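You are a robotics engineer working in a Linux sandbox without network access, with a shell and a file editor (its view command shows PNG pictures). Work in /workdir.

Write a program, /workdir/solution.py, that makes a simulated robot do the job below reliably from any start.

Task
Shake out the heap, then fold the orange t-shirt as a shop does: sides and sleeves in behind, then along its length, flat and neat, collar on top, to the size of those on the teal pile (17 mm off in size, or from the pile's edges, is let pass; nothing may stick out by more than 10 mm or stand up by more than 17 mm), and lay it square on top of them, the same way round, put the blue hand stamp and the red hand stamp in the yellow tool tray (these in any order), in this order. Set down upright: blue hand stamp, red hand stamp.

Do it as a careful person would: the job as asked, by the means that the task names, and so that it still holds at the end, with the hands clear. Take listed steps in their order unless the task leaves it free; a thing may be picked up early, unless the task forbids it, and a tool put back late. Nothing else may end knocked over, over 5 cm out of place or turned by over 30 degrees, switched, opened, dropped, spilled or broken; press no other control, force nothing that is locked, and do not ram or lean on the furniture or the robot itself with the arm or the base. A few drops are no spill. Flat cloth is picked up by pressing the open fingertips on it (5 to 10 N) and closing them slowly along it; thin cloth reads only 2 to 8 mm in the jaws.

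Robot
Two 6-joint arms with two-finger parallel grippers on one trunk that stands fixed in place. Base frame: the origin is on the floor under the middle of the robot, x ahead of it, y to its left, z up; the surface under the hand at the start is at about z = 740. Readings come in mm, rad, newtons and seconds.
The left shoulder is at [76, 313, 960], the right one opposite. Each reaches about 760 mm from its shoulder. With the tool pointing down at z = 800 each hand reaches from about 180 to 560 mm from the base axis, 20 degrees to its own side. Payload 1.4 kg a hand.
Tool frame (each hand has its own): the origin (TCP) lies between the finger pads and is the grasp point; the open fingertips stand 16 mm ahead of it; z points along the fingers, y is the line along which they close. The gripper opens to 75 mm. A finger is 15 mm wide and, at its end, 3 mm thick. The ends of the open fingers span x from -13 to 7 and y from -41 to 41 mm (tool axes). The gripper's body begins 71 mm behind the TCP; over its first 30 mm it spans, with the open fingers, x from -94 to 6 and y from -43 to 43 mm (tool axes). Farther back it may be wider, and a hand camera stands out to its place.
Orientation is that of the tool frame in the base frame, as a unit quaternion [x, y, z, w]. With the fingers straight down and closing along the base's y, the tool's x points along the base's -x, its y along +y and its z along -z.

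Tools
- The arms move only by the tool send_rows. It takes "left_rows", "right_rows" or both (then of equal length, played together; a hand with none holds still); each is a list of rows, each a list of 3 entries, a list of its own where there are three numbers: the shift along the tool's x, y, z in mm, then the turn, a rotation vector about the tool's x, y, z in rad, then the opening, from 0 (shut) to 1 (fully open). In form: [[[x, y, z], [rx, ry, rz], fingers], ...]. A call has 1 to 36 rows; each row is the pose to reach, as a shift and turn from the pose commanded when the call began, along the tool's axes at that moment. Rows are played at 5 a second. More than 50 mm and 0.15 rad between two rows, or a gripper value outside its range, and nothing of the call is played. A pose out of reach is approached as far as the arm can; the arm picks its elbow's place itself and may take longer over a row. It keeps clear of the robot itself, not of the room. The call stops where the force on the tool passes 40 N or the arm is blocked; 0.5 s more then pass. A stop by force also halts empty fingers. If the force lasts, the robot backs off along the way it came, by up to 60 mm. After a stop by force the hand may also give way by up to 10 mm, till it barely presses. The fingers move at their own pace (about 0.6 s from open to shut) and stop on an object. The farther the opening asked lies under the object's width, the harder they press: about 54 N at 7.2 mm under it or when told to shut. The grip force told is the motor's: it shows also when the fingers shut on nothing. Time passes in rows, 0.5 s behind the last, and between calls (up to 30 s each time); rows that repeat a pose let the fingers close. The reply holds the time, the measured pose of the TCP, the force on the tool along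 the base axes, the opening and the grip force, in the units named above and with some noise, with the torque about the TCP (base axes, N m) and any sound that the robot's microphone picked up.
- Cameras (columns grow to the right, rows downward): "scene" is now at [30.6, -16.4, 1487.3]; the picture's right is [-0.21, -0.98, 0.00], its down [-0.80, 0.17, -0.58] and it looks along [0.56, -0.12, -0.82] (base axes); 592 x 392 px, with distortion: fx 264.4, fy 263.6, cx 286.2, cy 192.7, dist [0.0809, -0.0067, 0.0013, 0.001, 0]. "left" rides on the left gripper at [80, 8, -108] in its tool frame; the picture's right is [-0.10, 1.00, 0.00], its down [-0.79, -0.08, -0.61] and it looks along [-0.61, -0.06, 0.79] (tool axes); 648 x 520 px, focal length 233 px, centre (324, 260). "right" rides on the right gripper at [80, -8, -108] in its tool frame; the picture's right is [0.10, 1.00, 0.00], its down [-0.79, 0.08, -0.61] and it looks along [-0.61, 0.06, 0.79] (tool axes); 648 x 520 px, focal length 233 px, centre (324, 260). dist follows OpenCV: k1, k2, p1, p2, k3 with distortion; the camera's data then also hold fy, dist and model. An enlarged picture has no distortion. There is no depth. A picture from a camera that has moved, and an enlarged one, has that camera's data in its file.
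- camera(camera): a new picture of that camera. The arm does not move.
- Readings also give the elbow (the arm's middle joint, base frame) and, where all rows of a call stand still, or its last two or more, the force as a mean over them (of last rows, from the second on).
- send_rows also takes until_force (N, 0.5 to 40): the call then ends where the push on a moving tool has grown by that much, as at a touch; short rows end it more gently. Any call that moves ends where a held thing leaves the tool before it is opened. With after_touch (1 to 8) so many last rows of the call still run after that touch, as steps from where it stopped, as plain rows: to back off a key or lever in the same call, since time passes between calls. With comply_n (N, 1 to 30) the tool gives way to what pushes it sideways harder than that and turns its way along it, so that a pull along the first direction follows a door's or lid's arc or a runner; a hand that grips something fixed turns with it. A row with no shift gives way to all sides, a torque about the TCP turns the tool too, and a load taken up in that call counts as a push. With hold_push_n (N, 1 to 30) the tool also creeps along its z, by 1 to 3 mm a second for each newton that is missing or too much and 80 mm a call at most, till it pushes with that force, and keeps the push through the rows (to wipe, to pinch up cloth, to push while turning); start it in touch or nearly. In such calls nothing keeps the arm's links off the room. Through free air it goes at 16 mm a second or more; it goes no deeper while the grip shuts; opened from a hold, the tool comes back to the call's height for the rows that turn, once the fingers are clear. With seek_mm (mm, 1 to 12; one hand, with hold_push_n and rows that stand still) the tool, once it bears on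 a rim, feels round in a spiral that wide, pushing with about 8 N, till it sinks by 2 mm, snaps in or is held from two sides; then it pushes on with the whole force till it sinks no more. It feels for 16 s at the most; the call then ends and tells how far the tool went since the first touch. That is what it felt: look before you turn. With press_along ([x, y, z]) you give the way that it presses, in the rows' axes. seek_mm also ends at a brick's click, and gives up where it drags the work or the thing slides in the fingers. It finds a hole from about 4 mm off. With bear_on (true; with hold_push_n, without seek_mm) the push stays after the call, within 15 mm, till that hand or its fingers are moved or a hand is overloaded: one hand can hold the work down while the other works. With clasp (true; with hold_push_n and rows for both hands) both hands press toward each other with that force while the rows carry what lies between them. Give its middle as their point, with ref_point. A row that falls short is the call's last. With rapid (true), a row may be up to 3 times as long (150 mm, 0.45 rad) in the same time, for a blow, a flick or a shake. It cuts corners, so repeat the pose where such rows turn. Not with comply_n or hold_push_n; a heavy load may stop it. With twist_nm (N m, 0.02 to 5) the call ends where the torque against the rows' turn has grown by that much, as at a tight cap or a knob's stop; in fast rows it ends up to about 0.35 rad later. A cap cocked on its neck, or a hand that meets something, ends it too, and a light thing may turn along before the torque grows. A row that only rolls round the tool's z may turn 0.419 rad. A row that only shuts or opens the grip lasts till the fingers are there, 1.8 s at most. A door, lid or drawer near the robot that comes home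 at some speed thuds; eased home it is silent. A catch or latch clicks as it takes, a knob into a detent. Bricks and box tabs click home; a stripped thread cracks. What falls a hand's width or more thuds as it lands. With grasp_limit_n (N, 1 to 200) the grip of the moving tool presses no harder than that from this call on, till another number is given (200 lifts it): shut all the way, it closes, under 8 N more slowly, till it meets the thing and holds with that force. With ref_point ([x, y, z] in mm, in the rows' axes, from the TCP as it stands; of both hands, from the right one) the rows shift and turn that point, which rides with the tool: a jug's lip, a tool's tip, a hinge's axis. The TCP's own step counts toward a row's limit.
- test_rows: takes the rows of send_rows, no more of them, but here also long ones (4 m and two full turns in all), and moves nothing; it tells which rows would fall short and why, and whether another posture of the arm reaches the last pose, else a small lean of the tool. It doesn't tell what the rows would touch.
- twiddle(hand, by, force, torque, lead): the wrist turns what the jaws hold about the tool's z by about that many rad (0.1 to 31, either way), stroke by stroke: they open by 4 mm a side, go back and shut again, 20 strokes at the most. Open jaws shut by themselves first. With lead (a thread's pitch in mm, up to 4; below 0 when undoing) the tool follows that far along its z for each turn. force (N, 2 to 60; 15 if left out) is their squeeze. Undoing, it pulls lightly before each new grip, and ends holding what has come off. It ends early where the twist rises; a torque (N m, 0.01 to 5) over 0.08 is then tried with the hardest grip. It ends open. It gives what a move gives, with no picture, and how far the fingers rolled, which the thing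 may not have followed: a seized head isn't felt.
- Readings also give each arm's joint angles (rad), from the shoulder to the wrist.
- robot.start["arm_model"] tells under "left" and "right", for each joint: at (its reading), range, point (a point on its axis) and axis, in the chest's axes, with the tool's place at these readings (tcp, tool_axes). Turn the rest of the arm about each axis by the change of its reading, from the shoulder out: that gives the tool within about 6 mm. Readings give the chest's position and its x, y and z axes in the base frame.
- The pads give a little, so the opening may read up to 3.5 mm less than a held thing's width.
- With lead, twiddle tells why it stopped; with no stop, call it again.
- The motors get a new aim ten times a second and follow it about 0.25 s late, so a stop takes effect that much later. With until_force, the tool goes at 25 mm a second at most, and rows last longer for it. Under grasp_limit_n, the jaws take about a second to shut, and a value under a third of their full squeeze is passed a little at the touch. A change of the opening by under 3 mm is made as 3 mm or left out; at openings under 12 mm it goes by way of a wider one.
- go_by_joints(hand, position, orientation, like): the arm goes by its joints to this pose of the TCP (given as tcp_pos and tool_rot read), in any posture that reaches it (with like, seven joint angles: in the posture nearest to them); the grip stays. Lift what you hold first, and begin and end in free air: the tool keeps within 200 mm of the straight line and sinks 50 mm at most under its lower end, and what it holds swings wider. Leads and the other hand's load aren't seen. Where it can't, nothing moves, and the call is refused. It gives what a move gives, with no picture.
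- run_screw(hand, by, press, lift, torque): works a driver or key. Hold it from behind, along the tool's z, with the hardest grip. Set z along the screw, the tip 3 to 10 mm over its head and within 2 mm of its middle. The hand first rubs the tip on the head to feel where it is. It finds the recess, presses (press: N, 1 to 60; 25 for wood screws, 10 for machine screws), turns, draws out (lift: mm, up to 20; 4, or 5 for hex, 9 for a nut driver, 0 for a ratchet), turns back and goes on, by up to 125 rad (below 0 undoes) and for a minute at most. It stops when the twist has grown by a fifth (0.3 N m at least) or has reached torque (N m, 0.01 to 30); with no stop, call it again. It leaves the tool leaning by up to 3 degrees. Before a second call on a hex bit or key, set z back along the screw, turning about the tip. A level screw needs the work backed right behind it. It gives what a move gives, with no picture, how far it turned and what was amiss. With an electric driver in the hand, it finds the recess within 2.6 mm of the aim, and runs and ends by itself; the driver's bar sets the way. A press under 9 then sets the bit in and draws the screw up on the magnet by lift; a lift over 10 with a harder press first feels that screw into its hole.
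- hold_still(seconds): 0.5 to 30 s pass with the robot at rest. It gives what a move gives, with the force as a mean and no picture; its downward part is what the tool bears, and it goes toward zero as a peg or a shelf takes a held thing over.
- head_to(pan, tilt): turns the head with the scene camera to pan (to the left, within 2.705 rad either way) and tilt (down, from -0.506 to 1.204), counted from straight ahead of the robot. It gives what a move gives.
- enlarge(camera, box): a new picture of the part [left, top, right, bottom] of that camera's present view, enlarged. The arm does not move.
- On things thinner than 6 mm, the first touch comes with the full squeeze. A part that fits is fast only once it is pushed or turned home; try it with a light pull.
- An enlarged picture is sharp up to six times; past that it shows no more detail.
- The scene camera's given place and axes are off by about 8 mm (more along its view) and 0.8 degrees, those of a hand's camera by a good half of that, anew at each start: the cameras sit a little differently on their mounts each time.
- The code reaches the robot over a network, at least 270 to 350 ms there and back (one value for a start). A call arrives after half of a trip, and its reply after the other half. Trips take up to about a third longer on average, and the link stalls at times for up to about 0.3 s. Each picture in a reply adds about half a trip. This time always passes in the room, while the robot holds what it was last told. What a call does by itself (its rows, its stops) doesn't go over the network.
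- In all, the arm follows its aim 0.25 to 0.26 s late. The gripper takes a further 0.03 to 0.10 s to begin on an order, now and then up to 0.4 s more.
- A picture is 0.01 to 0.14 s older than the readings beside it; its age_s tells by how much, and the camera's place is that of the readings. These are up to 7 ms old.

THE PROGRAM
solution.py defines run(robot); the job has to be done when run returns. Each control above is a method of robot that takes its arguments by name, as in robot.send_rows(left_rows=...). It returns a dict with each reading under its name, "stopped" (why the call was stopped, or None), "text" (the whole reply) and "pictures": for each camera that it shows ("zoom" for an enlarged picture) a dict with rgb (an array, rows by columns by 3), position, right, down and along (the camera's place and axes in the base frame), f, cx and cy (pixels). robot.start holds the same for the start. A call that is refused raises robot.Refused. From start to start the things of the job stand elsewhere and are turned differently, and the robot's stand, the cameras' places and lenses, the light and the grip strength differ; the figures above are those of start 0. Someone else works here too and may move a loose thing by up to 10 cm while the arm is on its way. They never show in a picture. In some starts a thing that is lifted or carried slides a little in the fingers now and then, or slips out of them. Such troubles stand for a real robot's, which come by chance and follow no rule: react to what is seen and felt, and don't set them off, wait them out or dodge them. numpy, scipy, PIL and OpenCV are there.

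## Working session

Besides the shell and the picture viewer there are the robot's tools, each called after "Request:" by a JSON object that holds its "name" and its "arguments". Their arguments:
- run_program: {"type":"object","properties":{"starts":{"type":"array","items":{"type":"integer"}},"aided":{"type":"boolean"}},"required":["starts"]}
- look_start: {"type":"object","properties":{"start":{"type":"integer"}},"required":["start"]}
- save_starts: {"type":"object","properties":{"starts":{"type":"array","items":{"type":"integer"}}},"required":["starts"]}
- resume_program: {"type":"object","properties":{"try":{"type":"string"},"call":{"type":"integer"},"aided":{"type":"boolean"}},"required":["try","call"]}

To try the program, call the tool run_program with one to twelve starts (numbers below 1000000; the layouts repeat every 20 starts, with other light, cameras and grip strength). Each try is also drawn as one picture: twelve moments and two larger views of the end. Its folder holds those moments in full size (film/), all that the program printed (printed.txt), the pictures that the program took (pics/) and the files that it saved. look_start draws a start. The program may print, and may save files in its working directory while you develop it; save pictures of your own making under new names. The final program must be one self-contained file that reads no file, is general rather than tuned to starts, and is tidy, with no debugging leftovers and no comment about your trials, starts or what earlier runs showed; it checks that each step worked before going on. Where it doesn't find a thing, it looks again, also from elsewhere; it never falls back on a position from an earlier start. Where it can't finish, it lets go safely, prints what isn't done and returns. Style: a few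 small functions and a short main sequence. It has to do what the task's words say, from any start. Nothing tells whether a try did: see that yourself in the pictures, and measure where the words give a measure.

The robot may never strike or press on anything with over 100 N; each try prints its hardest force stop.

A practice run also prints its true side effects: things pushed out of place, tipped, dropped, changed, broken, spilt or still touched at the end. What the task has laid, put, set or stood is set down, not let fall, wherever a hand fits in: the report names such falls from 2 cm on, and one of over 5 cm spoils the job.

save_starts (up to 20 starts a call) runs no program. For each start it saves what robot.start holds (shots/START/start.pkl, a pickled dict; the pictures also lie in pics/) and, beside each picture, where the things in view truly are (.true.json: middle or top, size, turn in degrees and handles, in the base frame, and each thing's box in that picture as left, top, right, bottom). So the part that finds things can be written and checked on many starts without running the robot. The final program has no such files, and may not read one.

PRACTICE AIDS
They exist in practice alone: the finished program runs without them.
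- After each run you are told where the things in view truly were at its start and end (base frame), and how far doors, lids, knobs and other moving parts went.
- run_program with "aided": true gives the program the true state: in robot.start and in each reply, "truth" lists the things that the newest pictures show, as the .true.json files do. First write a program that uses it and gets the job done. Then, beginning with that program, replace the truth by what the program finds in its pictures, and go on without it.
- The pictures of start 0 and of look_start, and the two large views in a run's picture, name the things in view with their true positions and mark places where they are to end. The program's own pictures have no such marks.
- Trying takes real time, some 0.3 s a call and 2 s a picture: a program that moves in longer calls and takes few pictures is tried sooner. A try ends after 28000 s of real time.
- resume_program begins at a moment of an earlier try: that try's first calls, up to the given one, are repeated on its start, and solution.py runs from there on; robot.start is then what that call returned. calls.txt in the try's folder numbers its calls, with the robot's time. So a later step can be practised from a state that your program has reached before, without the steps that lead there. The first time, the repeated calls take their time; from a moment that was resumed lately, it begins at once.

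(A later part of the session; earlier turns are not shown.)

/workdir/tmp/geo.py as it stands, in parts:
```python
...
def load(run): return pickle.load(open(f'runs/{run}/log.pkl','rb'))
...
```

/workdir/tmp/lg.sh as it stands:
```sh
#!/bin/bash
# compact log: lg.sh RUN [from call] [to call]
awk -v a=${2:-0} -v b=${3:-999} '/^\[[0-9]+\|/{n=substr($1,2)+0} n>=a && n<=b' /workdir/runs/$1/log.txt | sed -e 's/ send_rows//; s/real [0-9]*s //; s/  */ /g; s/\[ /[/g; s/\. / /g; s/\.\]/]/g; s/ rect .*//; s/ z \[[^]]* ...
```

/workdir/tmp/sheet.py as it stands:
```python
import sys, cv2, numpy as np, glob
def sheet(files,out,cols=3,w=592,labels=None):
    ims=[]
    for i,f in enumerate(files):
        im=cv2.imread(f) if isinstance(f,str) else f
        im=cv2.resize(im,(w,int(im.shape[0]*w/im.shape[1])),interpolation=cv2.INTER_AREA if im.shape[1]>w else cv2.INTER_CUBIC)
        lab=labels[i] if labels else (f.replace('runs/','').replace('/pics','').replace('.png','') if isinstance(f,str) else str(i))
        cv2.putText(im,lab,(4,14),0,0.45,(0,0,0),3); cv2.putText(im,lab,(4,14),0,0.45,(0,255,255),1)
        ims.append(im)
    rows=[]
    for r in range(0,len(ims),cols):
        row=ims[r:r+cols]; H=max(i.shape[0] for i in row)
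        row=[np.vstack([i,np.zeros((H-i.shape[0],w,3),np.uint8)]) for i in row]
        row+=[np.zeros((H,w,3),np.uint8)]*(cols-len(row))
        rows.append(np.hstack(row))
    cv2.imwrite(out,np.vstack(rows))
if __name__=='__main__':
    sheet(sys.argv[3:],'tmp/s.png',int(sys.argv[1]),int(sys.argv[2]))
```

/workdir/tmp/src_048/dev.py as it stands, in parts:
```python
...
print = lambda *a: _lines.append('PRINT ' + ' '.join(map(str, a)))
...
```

```bash
cd /workdir && cat > tmp/fin.py <<'E'
"""fin.py RUNPREFIX: true end state per try (aided runs)"""
import sys,glob,pickle,numpy as np
np.set_printoptions(precision=0,suppress=True,linewidth=200)
def loc(t,p,key='centre'):
    a=np.radians(t['yaw']+90); R=np.array([[np.cos(a),np.sin(a)],[-np.sin(a),np.cos(a)]]); return R@(np.array(p[:2])-t[key][:2])
for d in sorted(glob.glob(f'/workdir/runs/{sys.argv[1]}_start*'),key=lambda d:int(d.split('start')[-1])):
    L=pickle.load(open(d+'/log.pkl','rb')); T={}; T0={}
    for n,o in L:
        s={}
        for t in o.get('truth') or []: s.setdefault(t['name'],t)
        T.update(s)
        for k in s: T0.setdefault(k,s[k])
    o=T.get('orange t-shirt'); p=T.get('folded teal t-shirt'); tr=T.get('tray'); out=d.split('/')[-1]
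    if o and p and np.linalg.norm(loc(p,o['centre']))<120: out+=f" shirt {[loc(p,c).round().astype(int).tolist() for c in o['corners']]} neck {loc(p,o['neck'])} z {o['centre'][2]:.0f}/{o['top_z']:.0f}"
    for c in ('blue','red'):
        s=T.get(c+' hand stamp')
        if s and tr: out+=f" {c} {loc(tr,s['centre'],'top')} z{s['centre'][2]:.0f} t{s['tilt']}"
    for k in ('tray','folded teal t-shirt'):
        if k in T:
            m=np.array(T[k].get('centre',T[k].get('top')))-T0[k].get('centre',T0[k].get('top'))
            if np.abs(m).max()>2: out+=f' {k[-4:]} moved {m}'
    print(out)
E
python3 tmp/fin.py 054; for s in 22 29; do grep -E "^ +(tray|stamp|felt|gripped|register|stood)|PRINT" runs/054_start$s/log.txt | tail -24 | cut -c1-200; done
```

```text
054_start13 blue [-28.  -5.] z775 t0 red [  39. -115.] z771 t0
054_start19 blue [-33.  -8.] z767 t101 red [16. 15.] z775 t0 tray moved [0. 6. 0.]
054_start20 shirt [[142, -90], [142, 82], [-44, 107], [-54, -91]] neck [128. -23.] z 801/834 blue [-24.   6.] z775 t0 red [-54. -26.] z767 t101 tray moved [-9. -2.  0.]
054_start21 blue [-15. -85.] z771 t0 red [-38.  -9.] z775 t0 tray moved [-31.  70.   0.]
054_start22 shirt [[-83, -103], [102, -73], [79, 98], [-108, 86]] neck [95. 19.] z 807/832 blue [-59. -10.] z767 t101 red [-16.   9.] z775 t0
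054_start23 blue [-31.  -3.] z820 t0 red [-31.  -0.] z775 t0
054_start24 blue [-23.  -3.] z779 t38 red [-59.  -5.] z775 t0 tray moved [-4.  0.  0.] hirt moved [ 7. 40.  0.]
054_start26 shirt [[-92, -104], [91, -107], [93, 95], [-106, 96]] neck [99.  3.] z 802/827 blue [-1.  3.] z767 t101 red [-65.   5.] z775 t0 tray moved [-7.  0.  0.]
054_start29 shirt [[-92, -124], [98, -99], [101, 77], [-100, 83]] neck [98. -4.] z 803/830 blue [-35.  -6.] z775 t0 red [  41. -113.] z771 t0
054_start32 blue [-60.  20.] z767 t101 red [-1.  5.] z775 t0
054_start35 shirt [[-72, -89], [101, -75], [85, 73], [-74, 83]] neck [90. -3.] z 809/844 blue [-26.   3.] z775 t0 red [  39. -113.] z771 t0
054_start38 blue [-47.  -9.] z779 t26 red [-7. -6.] z775 t0
      register right [1.5 1.5] differ 0.036 offset [15.4 -3.5 -1.5] hand off spot [-0.4 -2.5]
      register right [3. 0.] differ 0.131 offset [16.9 -2.  -0. ] hand off spot [-10.   -0.9]
      register right [-1.5 -3. ] differ 0.098 offset [19.9 -2.   0.4] hand off spot [0.  2.4]
      tray [555.1 338.8] [-1.   0.1] [580.0, 335.0, 764.0] target [589.  336.4]
      stamp red [589.4 223.8] [22.7 -5.4] 659.25 hand [590.7 224.5 822.5] [613.0, 220.0, 771.0]
      stamp red [612.1 218.3] [0.7 1.6] 639.00 hand [615.9 220.3 825.5] [613.0, 220.0, 771.0]
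      felt -2.06
      stamp red [612.8 220. ] [10.8 -1.6] 1127.25 hand [614.8 220.9 765.3] [613.0, 220.0, 771.0]
      stamp red [623.7 218.4] [-4.7  0.9] 877.50 hand [631.7 218.  784.9] [613.0, 220.0, 771.0]
      stamp red [619.  219.3] [ 2.3 -0.9] 972.00 hand [626.1 218.4 772.8] [613.0, 220.0, 771.0]
      gripped [ 0.7 -0.8 -1.7] 20.20
      register left [-40.5   1.5] differ 0.114 offset [ 0.   0.  -2.1] hand off spot [75. -4.]
      register left [49.5 -4.5] differ 0.178 offset [ 0.   0.  -2.1] hand off spot [-13.2   0.4]
      stood at [560.5 340.4 776.4] low 777.05 spot [548.5 337.9]
      tray [555.2 338.9] [-1.   0.1] [580.0, 335.0, 764.0] target [521.2 341.2]
      stamp blue [500.4 229.8] [21.5 -6.3] 528.75 hand [502.9 231.4 828.2] [523.0, 226.0, 771.0]
      stamp blue [521.9 223.5] [1.3 0.6] 506.25 hand [524.4 227.1 823.6] [523.0, 226.0, 771.0]
      felt -2.67
      stamp blue [523.2 224.1] [5.7 1.4] 751.50 hand [518.7 226.  766.9] [523.0, 226.0, 771.0]
      stamp blue [528.9 225.5] [-1.7  1.3] 621.00 hand [534.5 224.  783.2] [523.0, 226.0, 771.0]
      stamp blue [527.2 226.8] [ 2.1 -0.6] 713.25 hand [523.6 226.2 767.8] [523.0, 226.0, 771.0]
      gripped [ 5.7 -0.   2.2] 20.50
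      register left [-12.   -1.5] differ 0.189 offset [ 0.   0.  -2.7] hand off spot [-27.3   3.7]
      stood at [555.  338.5 817.8] low 777.80 spot [550.1 337.5]
      register right [ 0.  -7.5] differ 0.020 offset [ 6.  16.5  0. ] hand off spot [4.3 4.4]
      register right [1.5 0. ] differ 0.027 offset [ 6.   9.  -2.3] hand off spot [-5.1  2.4]
      register left [16.5  4.5] differ 0.025 offset [ 1.6 -1.2  0. ] hand off spot [-15.   -4.9]
      register left [-7.5  1.5] differ 0.032 offset [18.1  3.3  4.8] hand off spot [ 3.1 -3.3]
      register right [-9.  9.] differ 0.092 offset [7.5 9.  3.9] hand off spot [  3.6 -10.1]
      register right [-1.5  3. ] differ 0.105 offset [-1.5 18.   4.4] hand off spot [ 2.2 -8.4]
      register right [-13.5   0. ] differ 0.137 offset [-2.5 20.1  4.5] hand off spot [13.7 -0.2]
      tray [557.  332.8] [-1.  -0.1] [564.0, 343.0, 764.0] target [591.  334.8]
      stamp red [607.1 224. ] [24.   1.6] 717.75 hand [613.1 225.5 826.2] [612.0, 233.0, 771.0]
      stamp red [631.1 225.6] [1.5 3.1] 760.50 hand [636.5 225.2 820. ] [612.0, 233.0, 771.0]
      felt 8.01
      stamp red [632.6 228.7] [-9.9  1. ] 810.00 hand [642.3 226.5 782.6] [612.0, 233.0, 771.0]
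      stamp red [622.7 229.7] [ 7.6 -3.9] 1242.00 hand [624.6 228.9 756.8] [612.0, 233.0, 771.0]
      stamp red [630.3 225.8] [-8.9  3.4] 744.75 hand [642.1 226.1 786.8] [612.0, 233.0, 771.0]
      gripped [-14.2   2.3 -15.4] 31.90
PRINT Mishap the hand did not close on the red stamp
      tray [557.1 332.9] [-1.  -0.1] [564.0, 343.0, 764.0] target [523.2 330.9]
      stamp blue [516.3 217.2] [17.   2.7] 470.25 hand [518.7 218.7 828.7] [523.0, 226.0, 771.0]
      stamp blue [533.2 219.9] [0.7 2.4] 490.50 hand [533.1 219.  823. ] [523.0, 226.0, 771.0]
      felt -1.24
      stamp blue [534.  222.4] [-3.3 -1. ] 681.75 hand [531.3 222.7 766.5] [523.0, 226.0, 771.0]
      gripped [ 0.3 -1.5  3.6] 19.40
      register left [-4.5 10.5] differ 0.174 offset [ 0.   0.  -1.2] hand off spot [-26.2 -11.3]
      stood at [537.5 335.9 772.1] low 770.96 spot [537.6 335.1]
```

```bash
cd /workdir && ls runs/054_start22/pics | tail -22 | tr '\n' ' '; ls runs/054_start22/*regl* | tail -4; python3 - <<'E'
import pickle,cv2,sys
sys.path.insert(0,'tmp'); from sheet import sheet
ims=[];labs=[]
for s in (22,21):
    L=pickle.load(open(f'runs/054_start{s}/log.pkl','rb'))
    c=[(i,o) for i,(n,o) in enumerate(L) if n=='camera' and 'left' in o['pictures']][-13:]
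    for i,o in [c[k] for k in (0,2,4,5,6,12)]:
        ims.append(o['pictures']['left']['rgb'][...,::-1].copy()); labs.append(f'{s} {i}')
sheet(ims,'tmp/s.png',4,480,labs)
E
```

```text
176_left.json 176_left.png 183_left.json 183_left.png 185_left.json 185_left.png 189_zoom.json 189_zoom.png 190_zoom.json 190_zoom.png 194_left.json 194_left.png 196_left.json 196_left.png 199_left.json 199_left.png 201_left.json 201_left.png 203_left.json 203_left.png 210_left.json 210_left.png runs/054_start22/076_regl.png
runs/054_start22/150_regl.png
runs/054_start22/152_regl.png
runs/054_start22/175_regl.png
```

View /workdir/tmp/s.png

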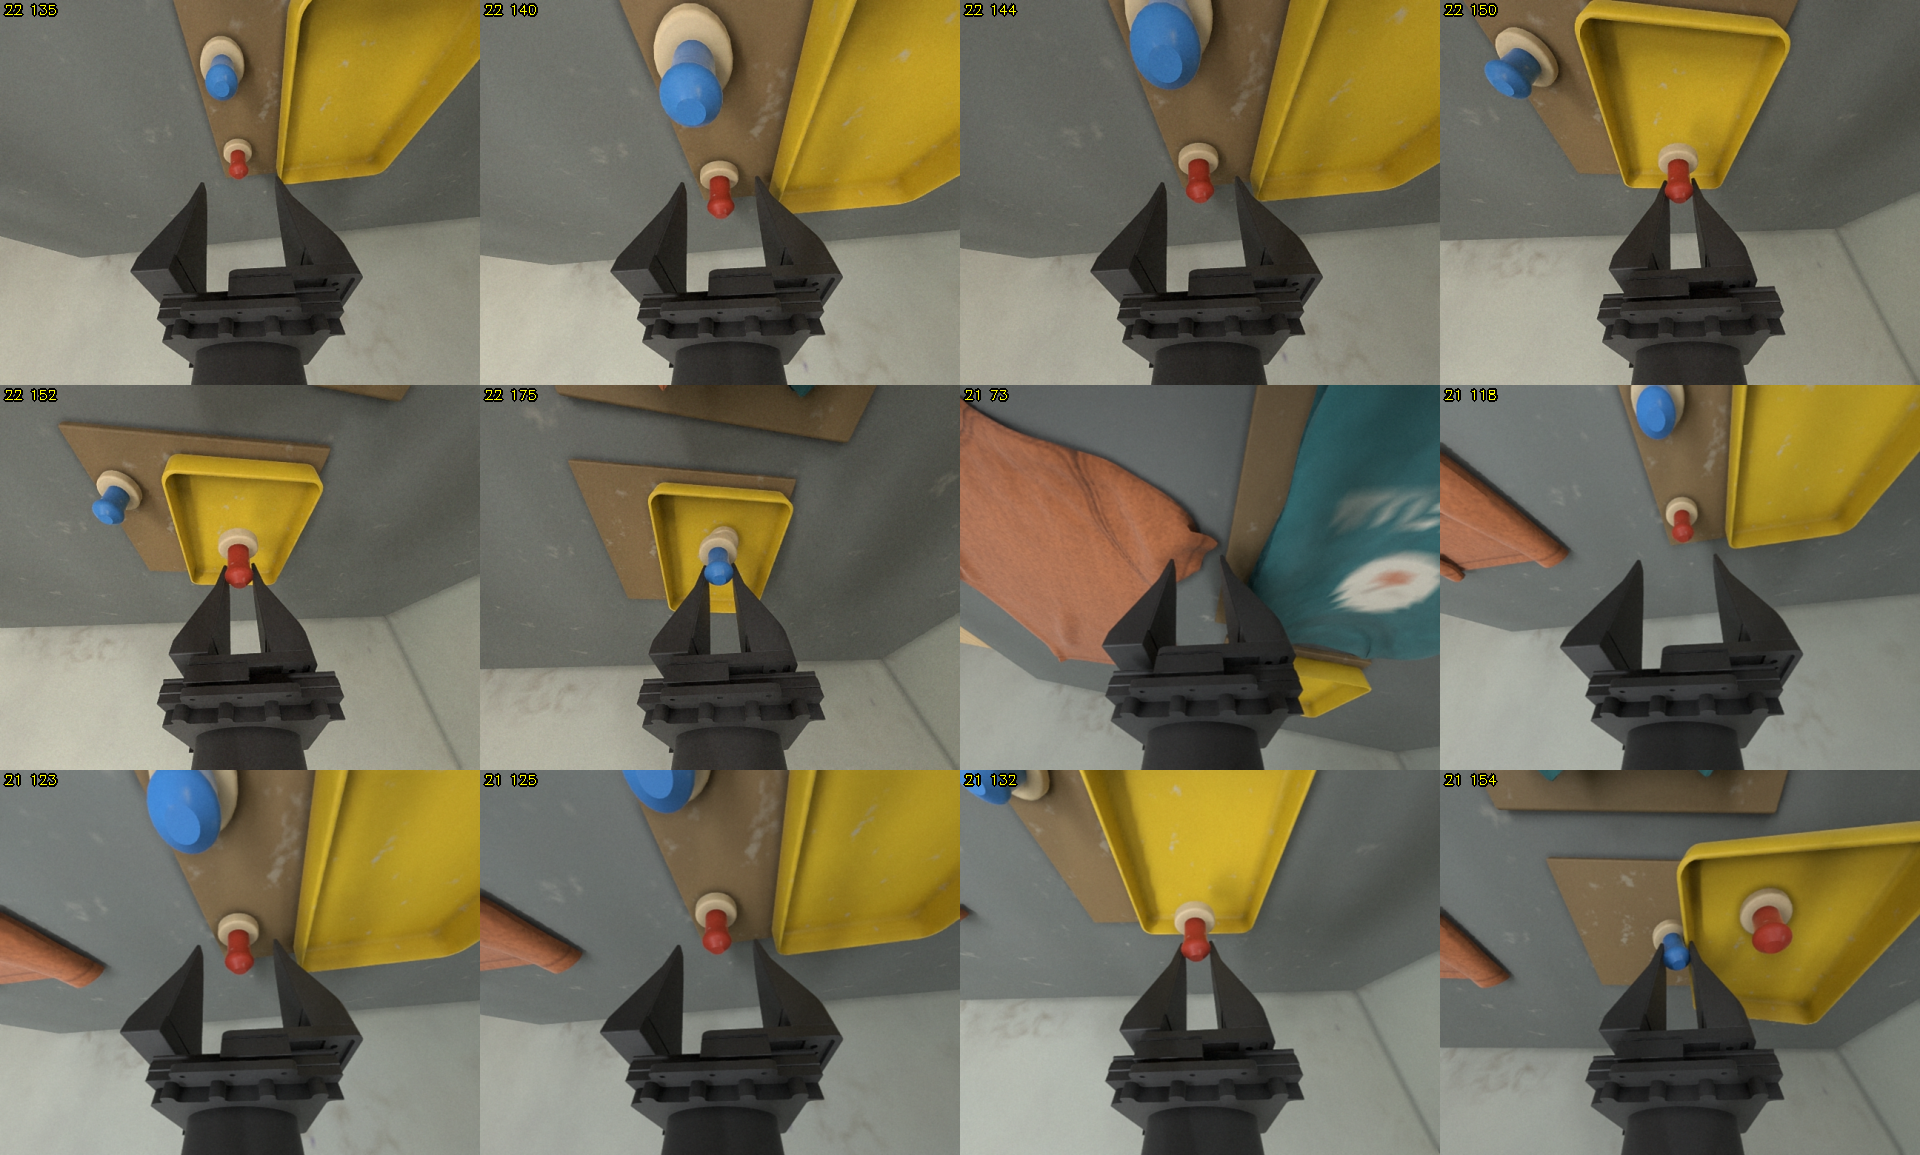

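```bash
cd /workdir && f=""; for s in 13 23 24 19; do f="$f $(ls runs/054_start$s/*_laid.png | head -4) $(ls runs/054_start$s/*_flat.png | head -1)"; done; python3 tmp/sheet.py 5 380 $f; grep -E "lettering|hem score" runs/054_start{13,23,24,19}/log.txt | cut -c1-110
```

```text
runs/054_start13/log.txt:      hem score 0.891 [560.   58.5] [ 557. -222.]
runs/054_start13/log.txt:      hem score 0.875 [447.5  69. ] [ 546.5 -193.5]
runs/054_start13/log.txt:      hem score 0.764 [486.5  57. ] [ 569.  -214.5]
runs/054_start13/log.txt:      hem score 1.000 [575.   46.5] [ 575.  -241.5]
runs/054_start13/log.txt:      lettering 0
runs/054_start13/log.txt:      hem score 1.000 [575.  42.] [ 570.5 -244.5]
runs/054_start13/log.txt:      lettering 112.50
runs/054_start23/log.txt:      hem score 0.918 [552.5  75. ] [ 572.  -208.5]
runs/054_start23/log.txt:      hem score 0.888 [450.5  84. ] [ 557.  -181.5]
runs/054_start23/log.txt:      hem score 0.883 [447.5  88.5] [ 557.  -172.5]
runs/054_start23/log.txt:      hem score 1.000 [570.5  61.5] [ 575.  -235.5]
runs/054_start23/log.txt:      lettering 0
runs/054_start23/log.txt:      hem score 1.000 [570.5  58.5] [ 569. -237.]
runs/054_start23/log.txt:      lettering 114.00
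runs/054_start24/log.txt:      hem score 0.818 [440.   28.5] [ 570.5 -226.5]
runs/054_start24/log.txt:      hem score 0.864 [437.  42.] [ 557. -222.]
runs/054_start24/log.txt:      hem score 0.768 [500.   16.5] [ 582.5 -253.5]
runs/054_start24/log.txt:      hem score 1.000 [579.5   0. ] [ 575. -288.]
runs/054_start24/log.txt:      lettering 0
runs/054_start24/log.txt:      hem score 1.000 [579.5   4.5] [ 566.  -292.5]
runs/054_start24/log.txt:      lettering 79.50
runs/054_start19/log.txt:      hem score 1.000 [519.5  33. ] [ 501.5 -253.5]
runs/054_start19/log.txt:      lettering 106.50
runs/054_start19/log.txt:      hem score 1.000 [513.5  42. ] [ 489.5 -247.5]
runs/054_start19/log.txt:      lettering 64.50
runs/054_start19/log.txt:      hem score 1.000 [515.   40.5] [ 483.5 -247.5]
runs/054_start19/log.txt:      lettering 106.50
runs/054_start19/log.txt:      hem score 1.000 [581.   16.5] [ 558.5 -270. ]
runs/054_start19/log.txt:      lettering 121.50
runs/054_start19/log.txt:      hem score 1.000 [563.  39.] [ 537.5 -256.5]
runs/054_start19/log.txt:      lettering 63.00
runs/054_start19/log.txt:      hem score 1.000 [554.  33.] [ 542. -258.]
runs/054_start19/log.txt:      hem score 1.000 [554.   37.5] [ 543.5 -255. ]
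runs/054_start19/log.txt:      hem score 1.000 [554.  33.] [ 540.5 -255. ]
runs/054_start19/log.txt:      lettering 0
```

View /workdir/tmp/s.png

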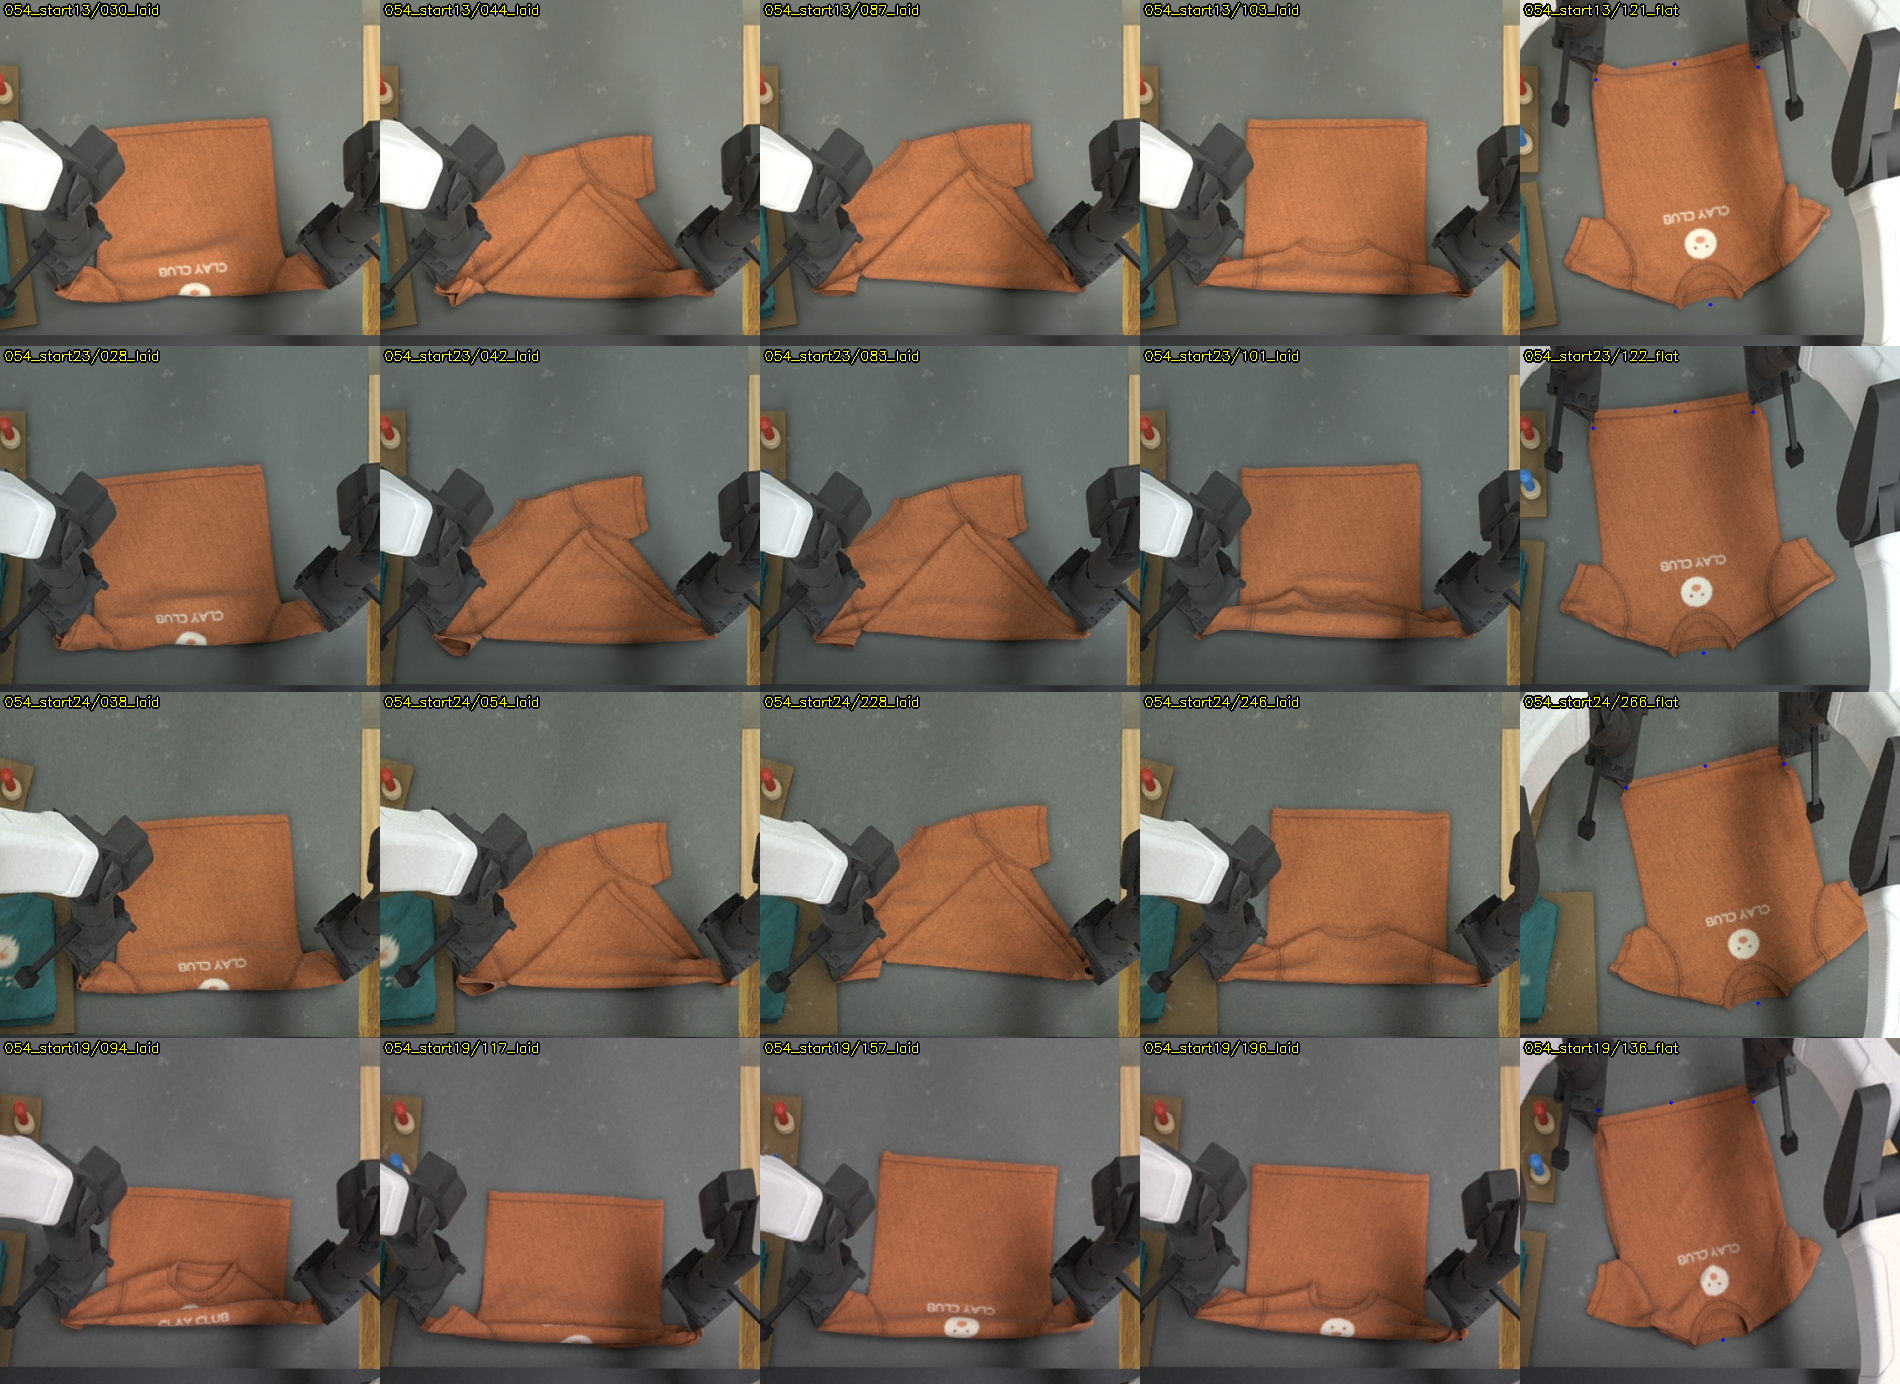

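```bash
cd /workdir && grep -hE "pinched left" runs/054_start{19,24,35,20}/log.txt | cut -c1-130 | sed 's/  */ /g' | head -70; bash tmp/lg.sh 054_start19 196 228 330
```

```text
 pinched left miss [-0.2 -1. ] z 745.60 gap 0.00 offset [-12.9 -10.2 10.3] view 0.40
 pinched left miss [ 4.9 -0.6] z 747.96 gap 0.00 offset [-11.4 -5.7 9.8] view 0.37
 pinched left miss [0.5 2.5] z 746.34 gap 0.00 offset [ -8.9 -19.2 14. ] view 0.43
 pinched left miss [ 3.9 -0.9] z 744.94 gap 0.00 offset [-8.9 -2.5 12. ] view 0.33
 pinched left miss [ 3.1 -4.6] z 746.85 gap 0.00 offset [-10.4 -2.5 10.3] view 0.34
 pinched left miss [-1.2 -0.1] z 748.70 gap 0.00 offset [ -8.9 -14.5 11.9] view 0.41
 pinched left miss [ 5.7 -1.6] z 748.46 gap 0.00 offset [-9.8 -5.1 12.2] view 0.33
 pinched left miss [ 3. -0.4] z 748.69 gap 0.00 offset [-9.8 -4. 11.6] view 0.32
 pinched left miss [ 0.2 -0.6] z 751.25 gap 1.30 offset [ -4.1 -22.8 13.2] view 0.39
 pinched left miss [-5.3 12.6] z 752.49 gap 1.70 offset [-17.4 25.8 11.3] view 0.28
 pinched left miss [-0.3 1.7] z 745.69 gap 1.70 offset [-0.9 -7.2 -1.7] view 0.81
 pinched left miss [ 0.5 -0.3] z 744.74 gap 2.30 offset [-15.9 -7.2 -1.7] view 0.83
 pinched left miss [-0. -0.8] z 752.35 gap 0.00 offset [-3.5 7.5 8.8] view 0.41
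 pinched left miss [-3.6 1.2] z 751.85 gap 0.00 offset [-9.5 10.5 9. ] view 0.35
 pinched left miss [-6.4 5.9] z 751.71 gap 1.30 offset [-3.8 -0.4 8.8] view 0.45
 pinched left miss [ 4. -2.1] z 750.98 gap 0.00 offset [-0.8 -6. 2. ] view 0.67
 pinched left miss [-3.9 2.8] z 751.29 gap 0.00 offset [-2.3 -3. 2.3] view 0.64
 pinched left miss [ 0.9 -2.3] z 748.42 gap 2.10 offset [-2.3 -6. 1.7] view 0.66
 pinched left miss [ 0.3 -0.4] z 746.06 gap 3.60 offset [-14.3 -6. -2.1] view 0.83
 pinched left miss [ 2.9 -1.7] z 748.29 gap 0.00 offset [-14.3 -6. 7.3] view 0.46
 pinched left miss [ 2.5 -2.1] z 748.77 gap 0.00 offset [-14.3 -6. 7.5] view 0.46
 pinched left miss [-12.9 -5.3] z 751.13 gap 1.10 offset [ 13.2 -18.5 9.4] view 0.40
 pinched left miss [ 3.8 -3.4] z 752.27 gap 1.90 offset [ 14.7 -24.9 10.5] view 0.27
 pinched left miss [ 5.1 -1.9] z 753.28 gap 0.00 offset [ 9.6 -2.9 14. ] view 0.99
 pinched left miss [ 8.9 -0.1] z 756.00 gap 0.00 offset [ 9. -2. 14.] view 0.97
 pinched left miss [-4. 1.] z 749.14 gap 0.00 offset [ 9. -6.5 14. ] view 1.00
 pinched left miss [ 6.4 -1.8] z 753.36 gap 0.00 offset [ 8. -5. 14.] view 0.99
 pinched left miss [ 8.4 -1.5] z 757.38 gap 0.00 offset [ 8.9 -2.4 14. ] view 0.97
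 pinched left miss [-2. 1.] z 750.79 gap 0.00 offset [ 8.9 -5.4 14. ] view 1.00
 pinched left miss [-4. 1.8] z 751.47 gap 0.00 offset [ 8.9 -5.4 14. ] view 0.99
 pinched left miss [ 8. -1.3] z 756.63 gap 0.00 offset [ 8.9 -2.9 14. ] view 0.97
 pinched left miss [-2. 0.4] z 750.65 gap 0.00 offset [ 8.9 -5.9 14. ] view 1.00
 pinched left miss [-3.9 0.5] z 751.88 gap 0.00 offset [ 8.9 -5.9 14. ] view 0.99
 pinched left miss [ 8.4 -2.7] z 756.39 gap 0.00 offset [ 8.7 -2.9 14. ] view 0.97
 pinched left miss [-3.1 -2.6] z 750.90 gap 0.00 offset [ 8.7 -7.4 14. ] view 1.00
 pinched left miss [-5.2 1.8] z 750.91 gap 0.00 offset [ 8.7 -5.9 14. ] view 0.99
 pinched left miss [ 7.9 -1.3] z 756.40 gap 0.00 offset [ 8.7 -3.3 14. ] view 0.97
 pinched left miss [-1.6 -1.1] z 745.43 gap 2.30 offset [ 8.7 -7.8 4.5] view 1.00
 pinched left miss [2.1 3.1] z 747.17 gap 2.30 offset [19.7 -6.3 3.8] view 0.49
 pinched left miss [ 6.7 -5.4] z 747.98 gap 1.20 offset [19.3 -7.3 3.7] view 0.43
 pinched left miss [0.8 0.7] z 756.00 gap 1.40 offset [19.3 -7.3 5.1] view 0.27
 pinched left miss [0.6 5. ] z 746.78 gap 2.20 offset [11.8 1.7 0.6] view 0.51
 pinched left miss [-0.6 0.2] z 746.45 gap 3.40 offset [7.3 0.2 0.7] view 0.94
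 pinched left miss [1.4 2.7] z 747.25 gap 2.20 offset [13.3 5.7 0.1] view 0.65
 pinched left miss [ 3.9 -5.2] z 748.74 gap 2.20 offset [13.3 5.7 0.1] view 0.46
 pinched left miss [ 3.8 -2.9] z 746.67 gap 2.40 offset [13.3 5.7 0.2] view 0.46
 pinched left miss [-1.2 0.1] z 750.20 gap 4.30 offset [13.3 5.7 -0.3] view 0.46
 pinched left miss [13.9 -2.9] z 748.35 gap 2.70 offset [22.4 -5.5 -2.7] view 0.33
 pinched left miss [-7.8 4.5] z 749.24 gap 3.00 offset [-9.4 15.7 -4.9] view 0.29
 pinched left miss [ 1.8 -0. ] z 748.31 gap 1.10 offset [-1.9 12.7 -1. ] view 0.74
 pinched left miss [ 1.2 -2.4] z 749.44 gap 2.30 offset [-3.4 8.2 -0.9] view 0.68
 pinched left miss [-5. 2.7] z 741.09 gap 1.90 offset [-9.4 8.2 8. ] view 0.83
 pinched left miss [ 4.5 -1.1] z 747.26 gap 1.90 offset [-3.1 14.4 -5.1] view 0.47
 pinched left miss [ 4.3 -3.6] z 745.46 gap 2.30 offset [-3.1 14.4 -2.8] view 0.46
 pinched left miss [ 1.5 -1.6] z 752.73 gap 8.70 offset [-3.1 14.4 -0.6] view 0.46

[197|127] t=508.9  | l goal [310 540 965] err [-2.5 -0.4 1.4] F [-2.7 -2 -1.6] gap 75.0 | r goal [305 -400 965] err [-3.4 1.8 -4.8] F [-0.4 1.5 -0.7] gap 74.7 | hem score 1.000 [554 33] [542 -258] | truth [[546,62,742],[543,-262,743],[213,-333,748],[269,127,742]] neck [329.0,-119.0,746.0] open 0.74 top 766.00
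[199|128] t=514.1  | l goal [543 48 772] err [-5.8 3.3 2.4] F [-4.3 1.4 0.7] gap 38.0 | r goal [540 -247 770] err [2.3 -2 7.7] F [-1.3 -0.9 0.4] gap 37.6 | register left [9 -9] differ 0.023 offset [-3.8 -0.4 0 ] hand off spot [-14.8 12.3]
[201|129] t=517.7  | l goal [538 50 717] err [11.9 -3.5 31.1] F [0.1 0.1 6.8] gap 37.8 | register left [-6 4.5] differ 0.023 offset [5.2 -9.4 2.9] hand off spot [13.2 -6.5]
[203|130] t=521.7  | l goal [534 50 717] err [5.2 -1.2 27.2] F [2 -1 8.6] gap 37.8 | register left [0 -1.5] differ 0.026 offset [-0.8 -4.9 2 ] hand off spot [-4 2.5]
[205|131] t=525.0  | l goal [544 46 746] err [1.8 1.3 5.4] F [-1.6 0.4 0.4] gap 0.0 | pinched left miss [4 -2.1] z 750.98 gap 0.00 offset [-0.8 -6 2 ] view 0.67 |PRINT Mishap in pinch: the left hand did not get hold of the cloth
[206|132] t=530.1  | l goal [310 540 965] err [0.3 -2.5 1.1] F [-2.1 -2.2 -1.7] gap 75.0 | r goal [305 -400 965] err [3.6 1.2 1 ] F [2.2 0.3 1.2] gap 74.7 | hem score 1.000 [554 37.5] [543.5 -255 ] | truth [[544,63,742],[545,-260,743],[214,-333,748],[269,127,742]] neck [329.0,-119.0,746.0] open 0.74 top 766.00
[208|133] t=535.5  | l goal [538 50 774] err [-0.2 -0.3 7.7] F [1.7 0 1.2] gap 38.0 | r goal [540 -244 772] err [0.8 -1 7 ] F [-4.9 -0.7 0.3] gap 37.6 | register left [6 -1.5] differ 0.024 offset [-0.8 -6 0 ] hand off spot [-6.2 1.2]
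[210|134] t=539.1  | l goal [528 54 720] err [6.9 -3.3 29.9] F [1.5 1 9.5] gap 37.8 | register left [-7.5 4.5] differ 0.031 offset [5.2 -7.5 2.3] hand off spot [3.9 -2.8]
[212|135] t=542.5  | l goal [546 45 748] err [0.4 0.4 3.5] F [-7.2 2.5 0.4] gap 0.0 | pinched left miss [-3.9 2.8] z 751.29 gap 0.00 offset [-2.3 -3 2.3] view 0.64 |PRINT Mishap in pinch: the left hand did not get hold of the cloth
[213|136] t=547.6  | l goal [310 540 965] err [2.1 -0.7 5.1] F [-0.8 -1.5 -0.9] gap 75.0 | r goal [305 -400 965] err [4.9 0.5 1.4] F [1.4 -0.3 0.6] gap 74.7 | hem score 1.000 [554 33] [540.5 -255 ] | truth [[542,61,742],[545,-260,743],[214,-333,748],[269,127,742]] neck [329.0,-119.0,746.0] open 0.74 top 766.00
[215|137] t=552.8  | l goal [538 47 770] err [3.4 -1.8 12.1] F [1 0.1 0.6] gap 38.0 | r goal [540 -244 768] err [3.1 -1.2 9.2] F [0.9 0.5 0.2] gap 37.6 | register left [6 -6] differ 0.018 offset [-2.3 -3 0 ] hand off spot [-2.6 4.2]
[217|138] t=556.4  | l goal [524 54 716] err [6.9 -1.7 29.6] F [1.7 -0.4 10.8] gap 38.0 | register left [-6 3] differ 0.018 offset [3.7 -9 1.7] hand off spot [-0.9 2.3]
[219|139] t=560.0  | l goal [540 46 744] err [-0.2 -0.5 4.2] F [-5.5 2.9 0.7] gap 2.1 | pinched left miss [0.9 -2.3] z 748.42 gap 2.10 offset [-2.3 -6 1.7] view 0.66 | register right [21 -3] differ 0.014 offset [-17.6 9.4 0 ] hand off spot [-18.5 1.9]
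[221|140] t=563.4  | r goal [530 -243 719] err [5.2 1.5 21.3] F [3.9 0.6 9.6] gap 37.6 | register right [-1.5 -1.5] differ 0.016 offset [3.4 6.4 -1.6] hand off spot [-2.9 3.4]
[223|141] t=571.4  | r goal [539 -241 742] err [-2.4 6.1 3.3] F [2.8 0.6 0.5] gap 4.0 | pinched right miss [2.9 -3.4] z 745.28 gap 4.00 offset [1.9 4.9 -1.6] view 0.83
[224|142] t=575.4  | l goal [340 75 1250] err [2.1 3.3 -4.2] F [2.3 -0.5 3.2] gap 2.1 | r goal [340 -165 1250] err [0.5 -2.1 -4.8] F [-0.7 -1.5 -4.8] gap 4.0
[225|143] t=576.6  | l goal [340 90 1250] err [-1.8 -0.2 0.5] F [-0.5 -0.4 -0.1] gap 2.1 | r goal [340 -180 1250] err [1 2.8 -2.6] F [1.6 1.1 1.3] gap 4.0
[226|144] t=577.9  | l goal [340 105 1250] err [2.1 -5 -3.9] F [0.8 -2.3 2.3] gap 2.1 | r goal [340 -195 1250] err [-0.5 4.3 -1.9] F [0.9 1.9 -0.1] gap 4.0
[227|145] t=580.8  | l goal [340 105 1250] err [-1.3 -4.7 1.4] F [-1.5 -0.3 -4.3] gap 2.1 | r goal [340 -195 1250] err [-1.9 5.3 -3.5] F [-0.8 1.2 -1.9] gap 4.0
[228|146] t=585.0  | l goal [652 134 758] err [14 -14.8 42.4] F [-7.6 1.3 4.7] gap 2.1 | r goal [680 -165 758] err [-5.5 7.3 2.9] F [-7.8 -1.5 0.7] gap 4.0 | truth [[630,125,747],[678,-151,761],[370,-285,741],[303,149,753]] neck [252.0,-99.0,742.0] open 0.96 top 775.00 | flat [245 -96.1] 0.20 width 319.30 length 432.29 sleeves 2
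```

```bash
cd /workdir && ls runs/054_start22/film; python3 - <<'E'
import cv2,glob,sys,pickle
sys.path.insert(0,'tmp'); from sheet import sheet
ims=[];labs=[]
for s in (22,26,29):
    for f in sorted(glob.glob(f'runs/054_start{s}/film/*'))[-2:]:
        im=cv2.imread(f); print(f,im.shape); ims.append(im); labs.append(f)
sheet(ims,'tmp/s.png',2,900,labs)
E
```

```text
00_0s.png
01_18s.png
02_44s.png
03_69s.png
04_92s.png
05_122s.png
06_154s.png
07_196s.png
08_235s.png
09_277s.png
10_347s.png
11_396s.png
runs/054_start22/film/10_347s.png (400, 640, 3)
runs/054_start22/film/11_396s.png (400, 640, 3)
runs/054_start26/film/10_314s.png (400, 640, 3)
runs/054_start26/film/11_363s.png (400, 640, 3)
runs/054_start29/film/10_324s.png (400, 640, 3)
runs/054_start29/film/11_363s.png (400, 640, 3)
```

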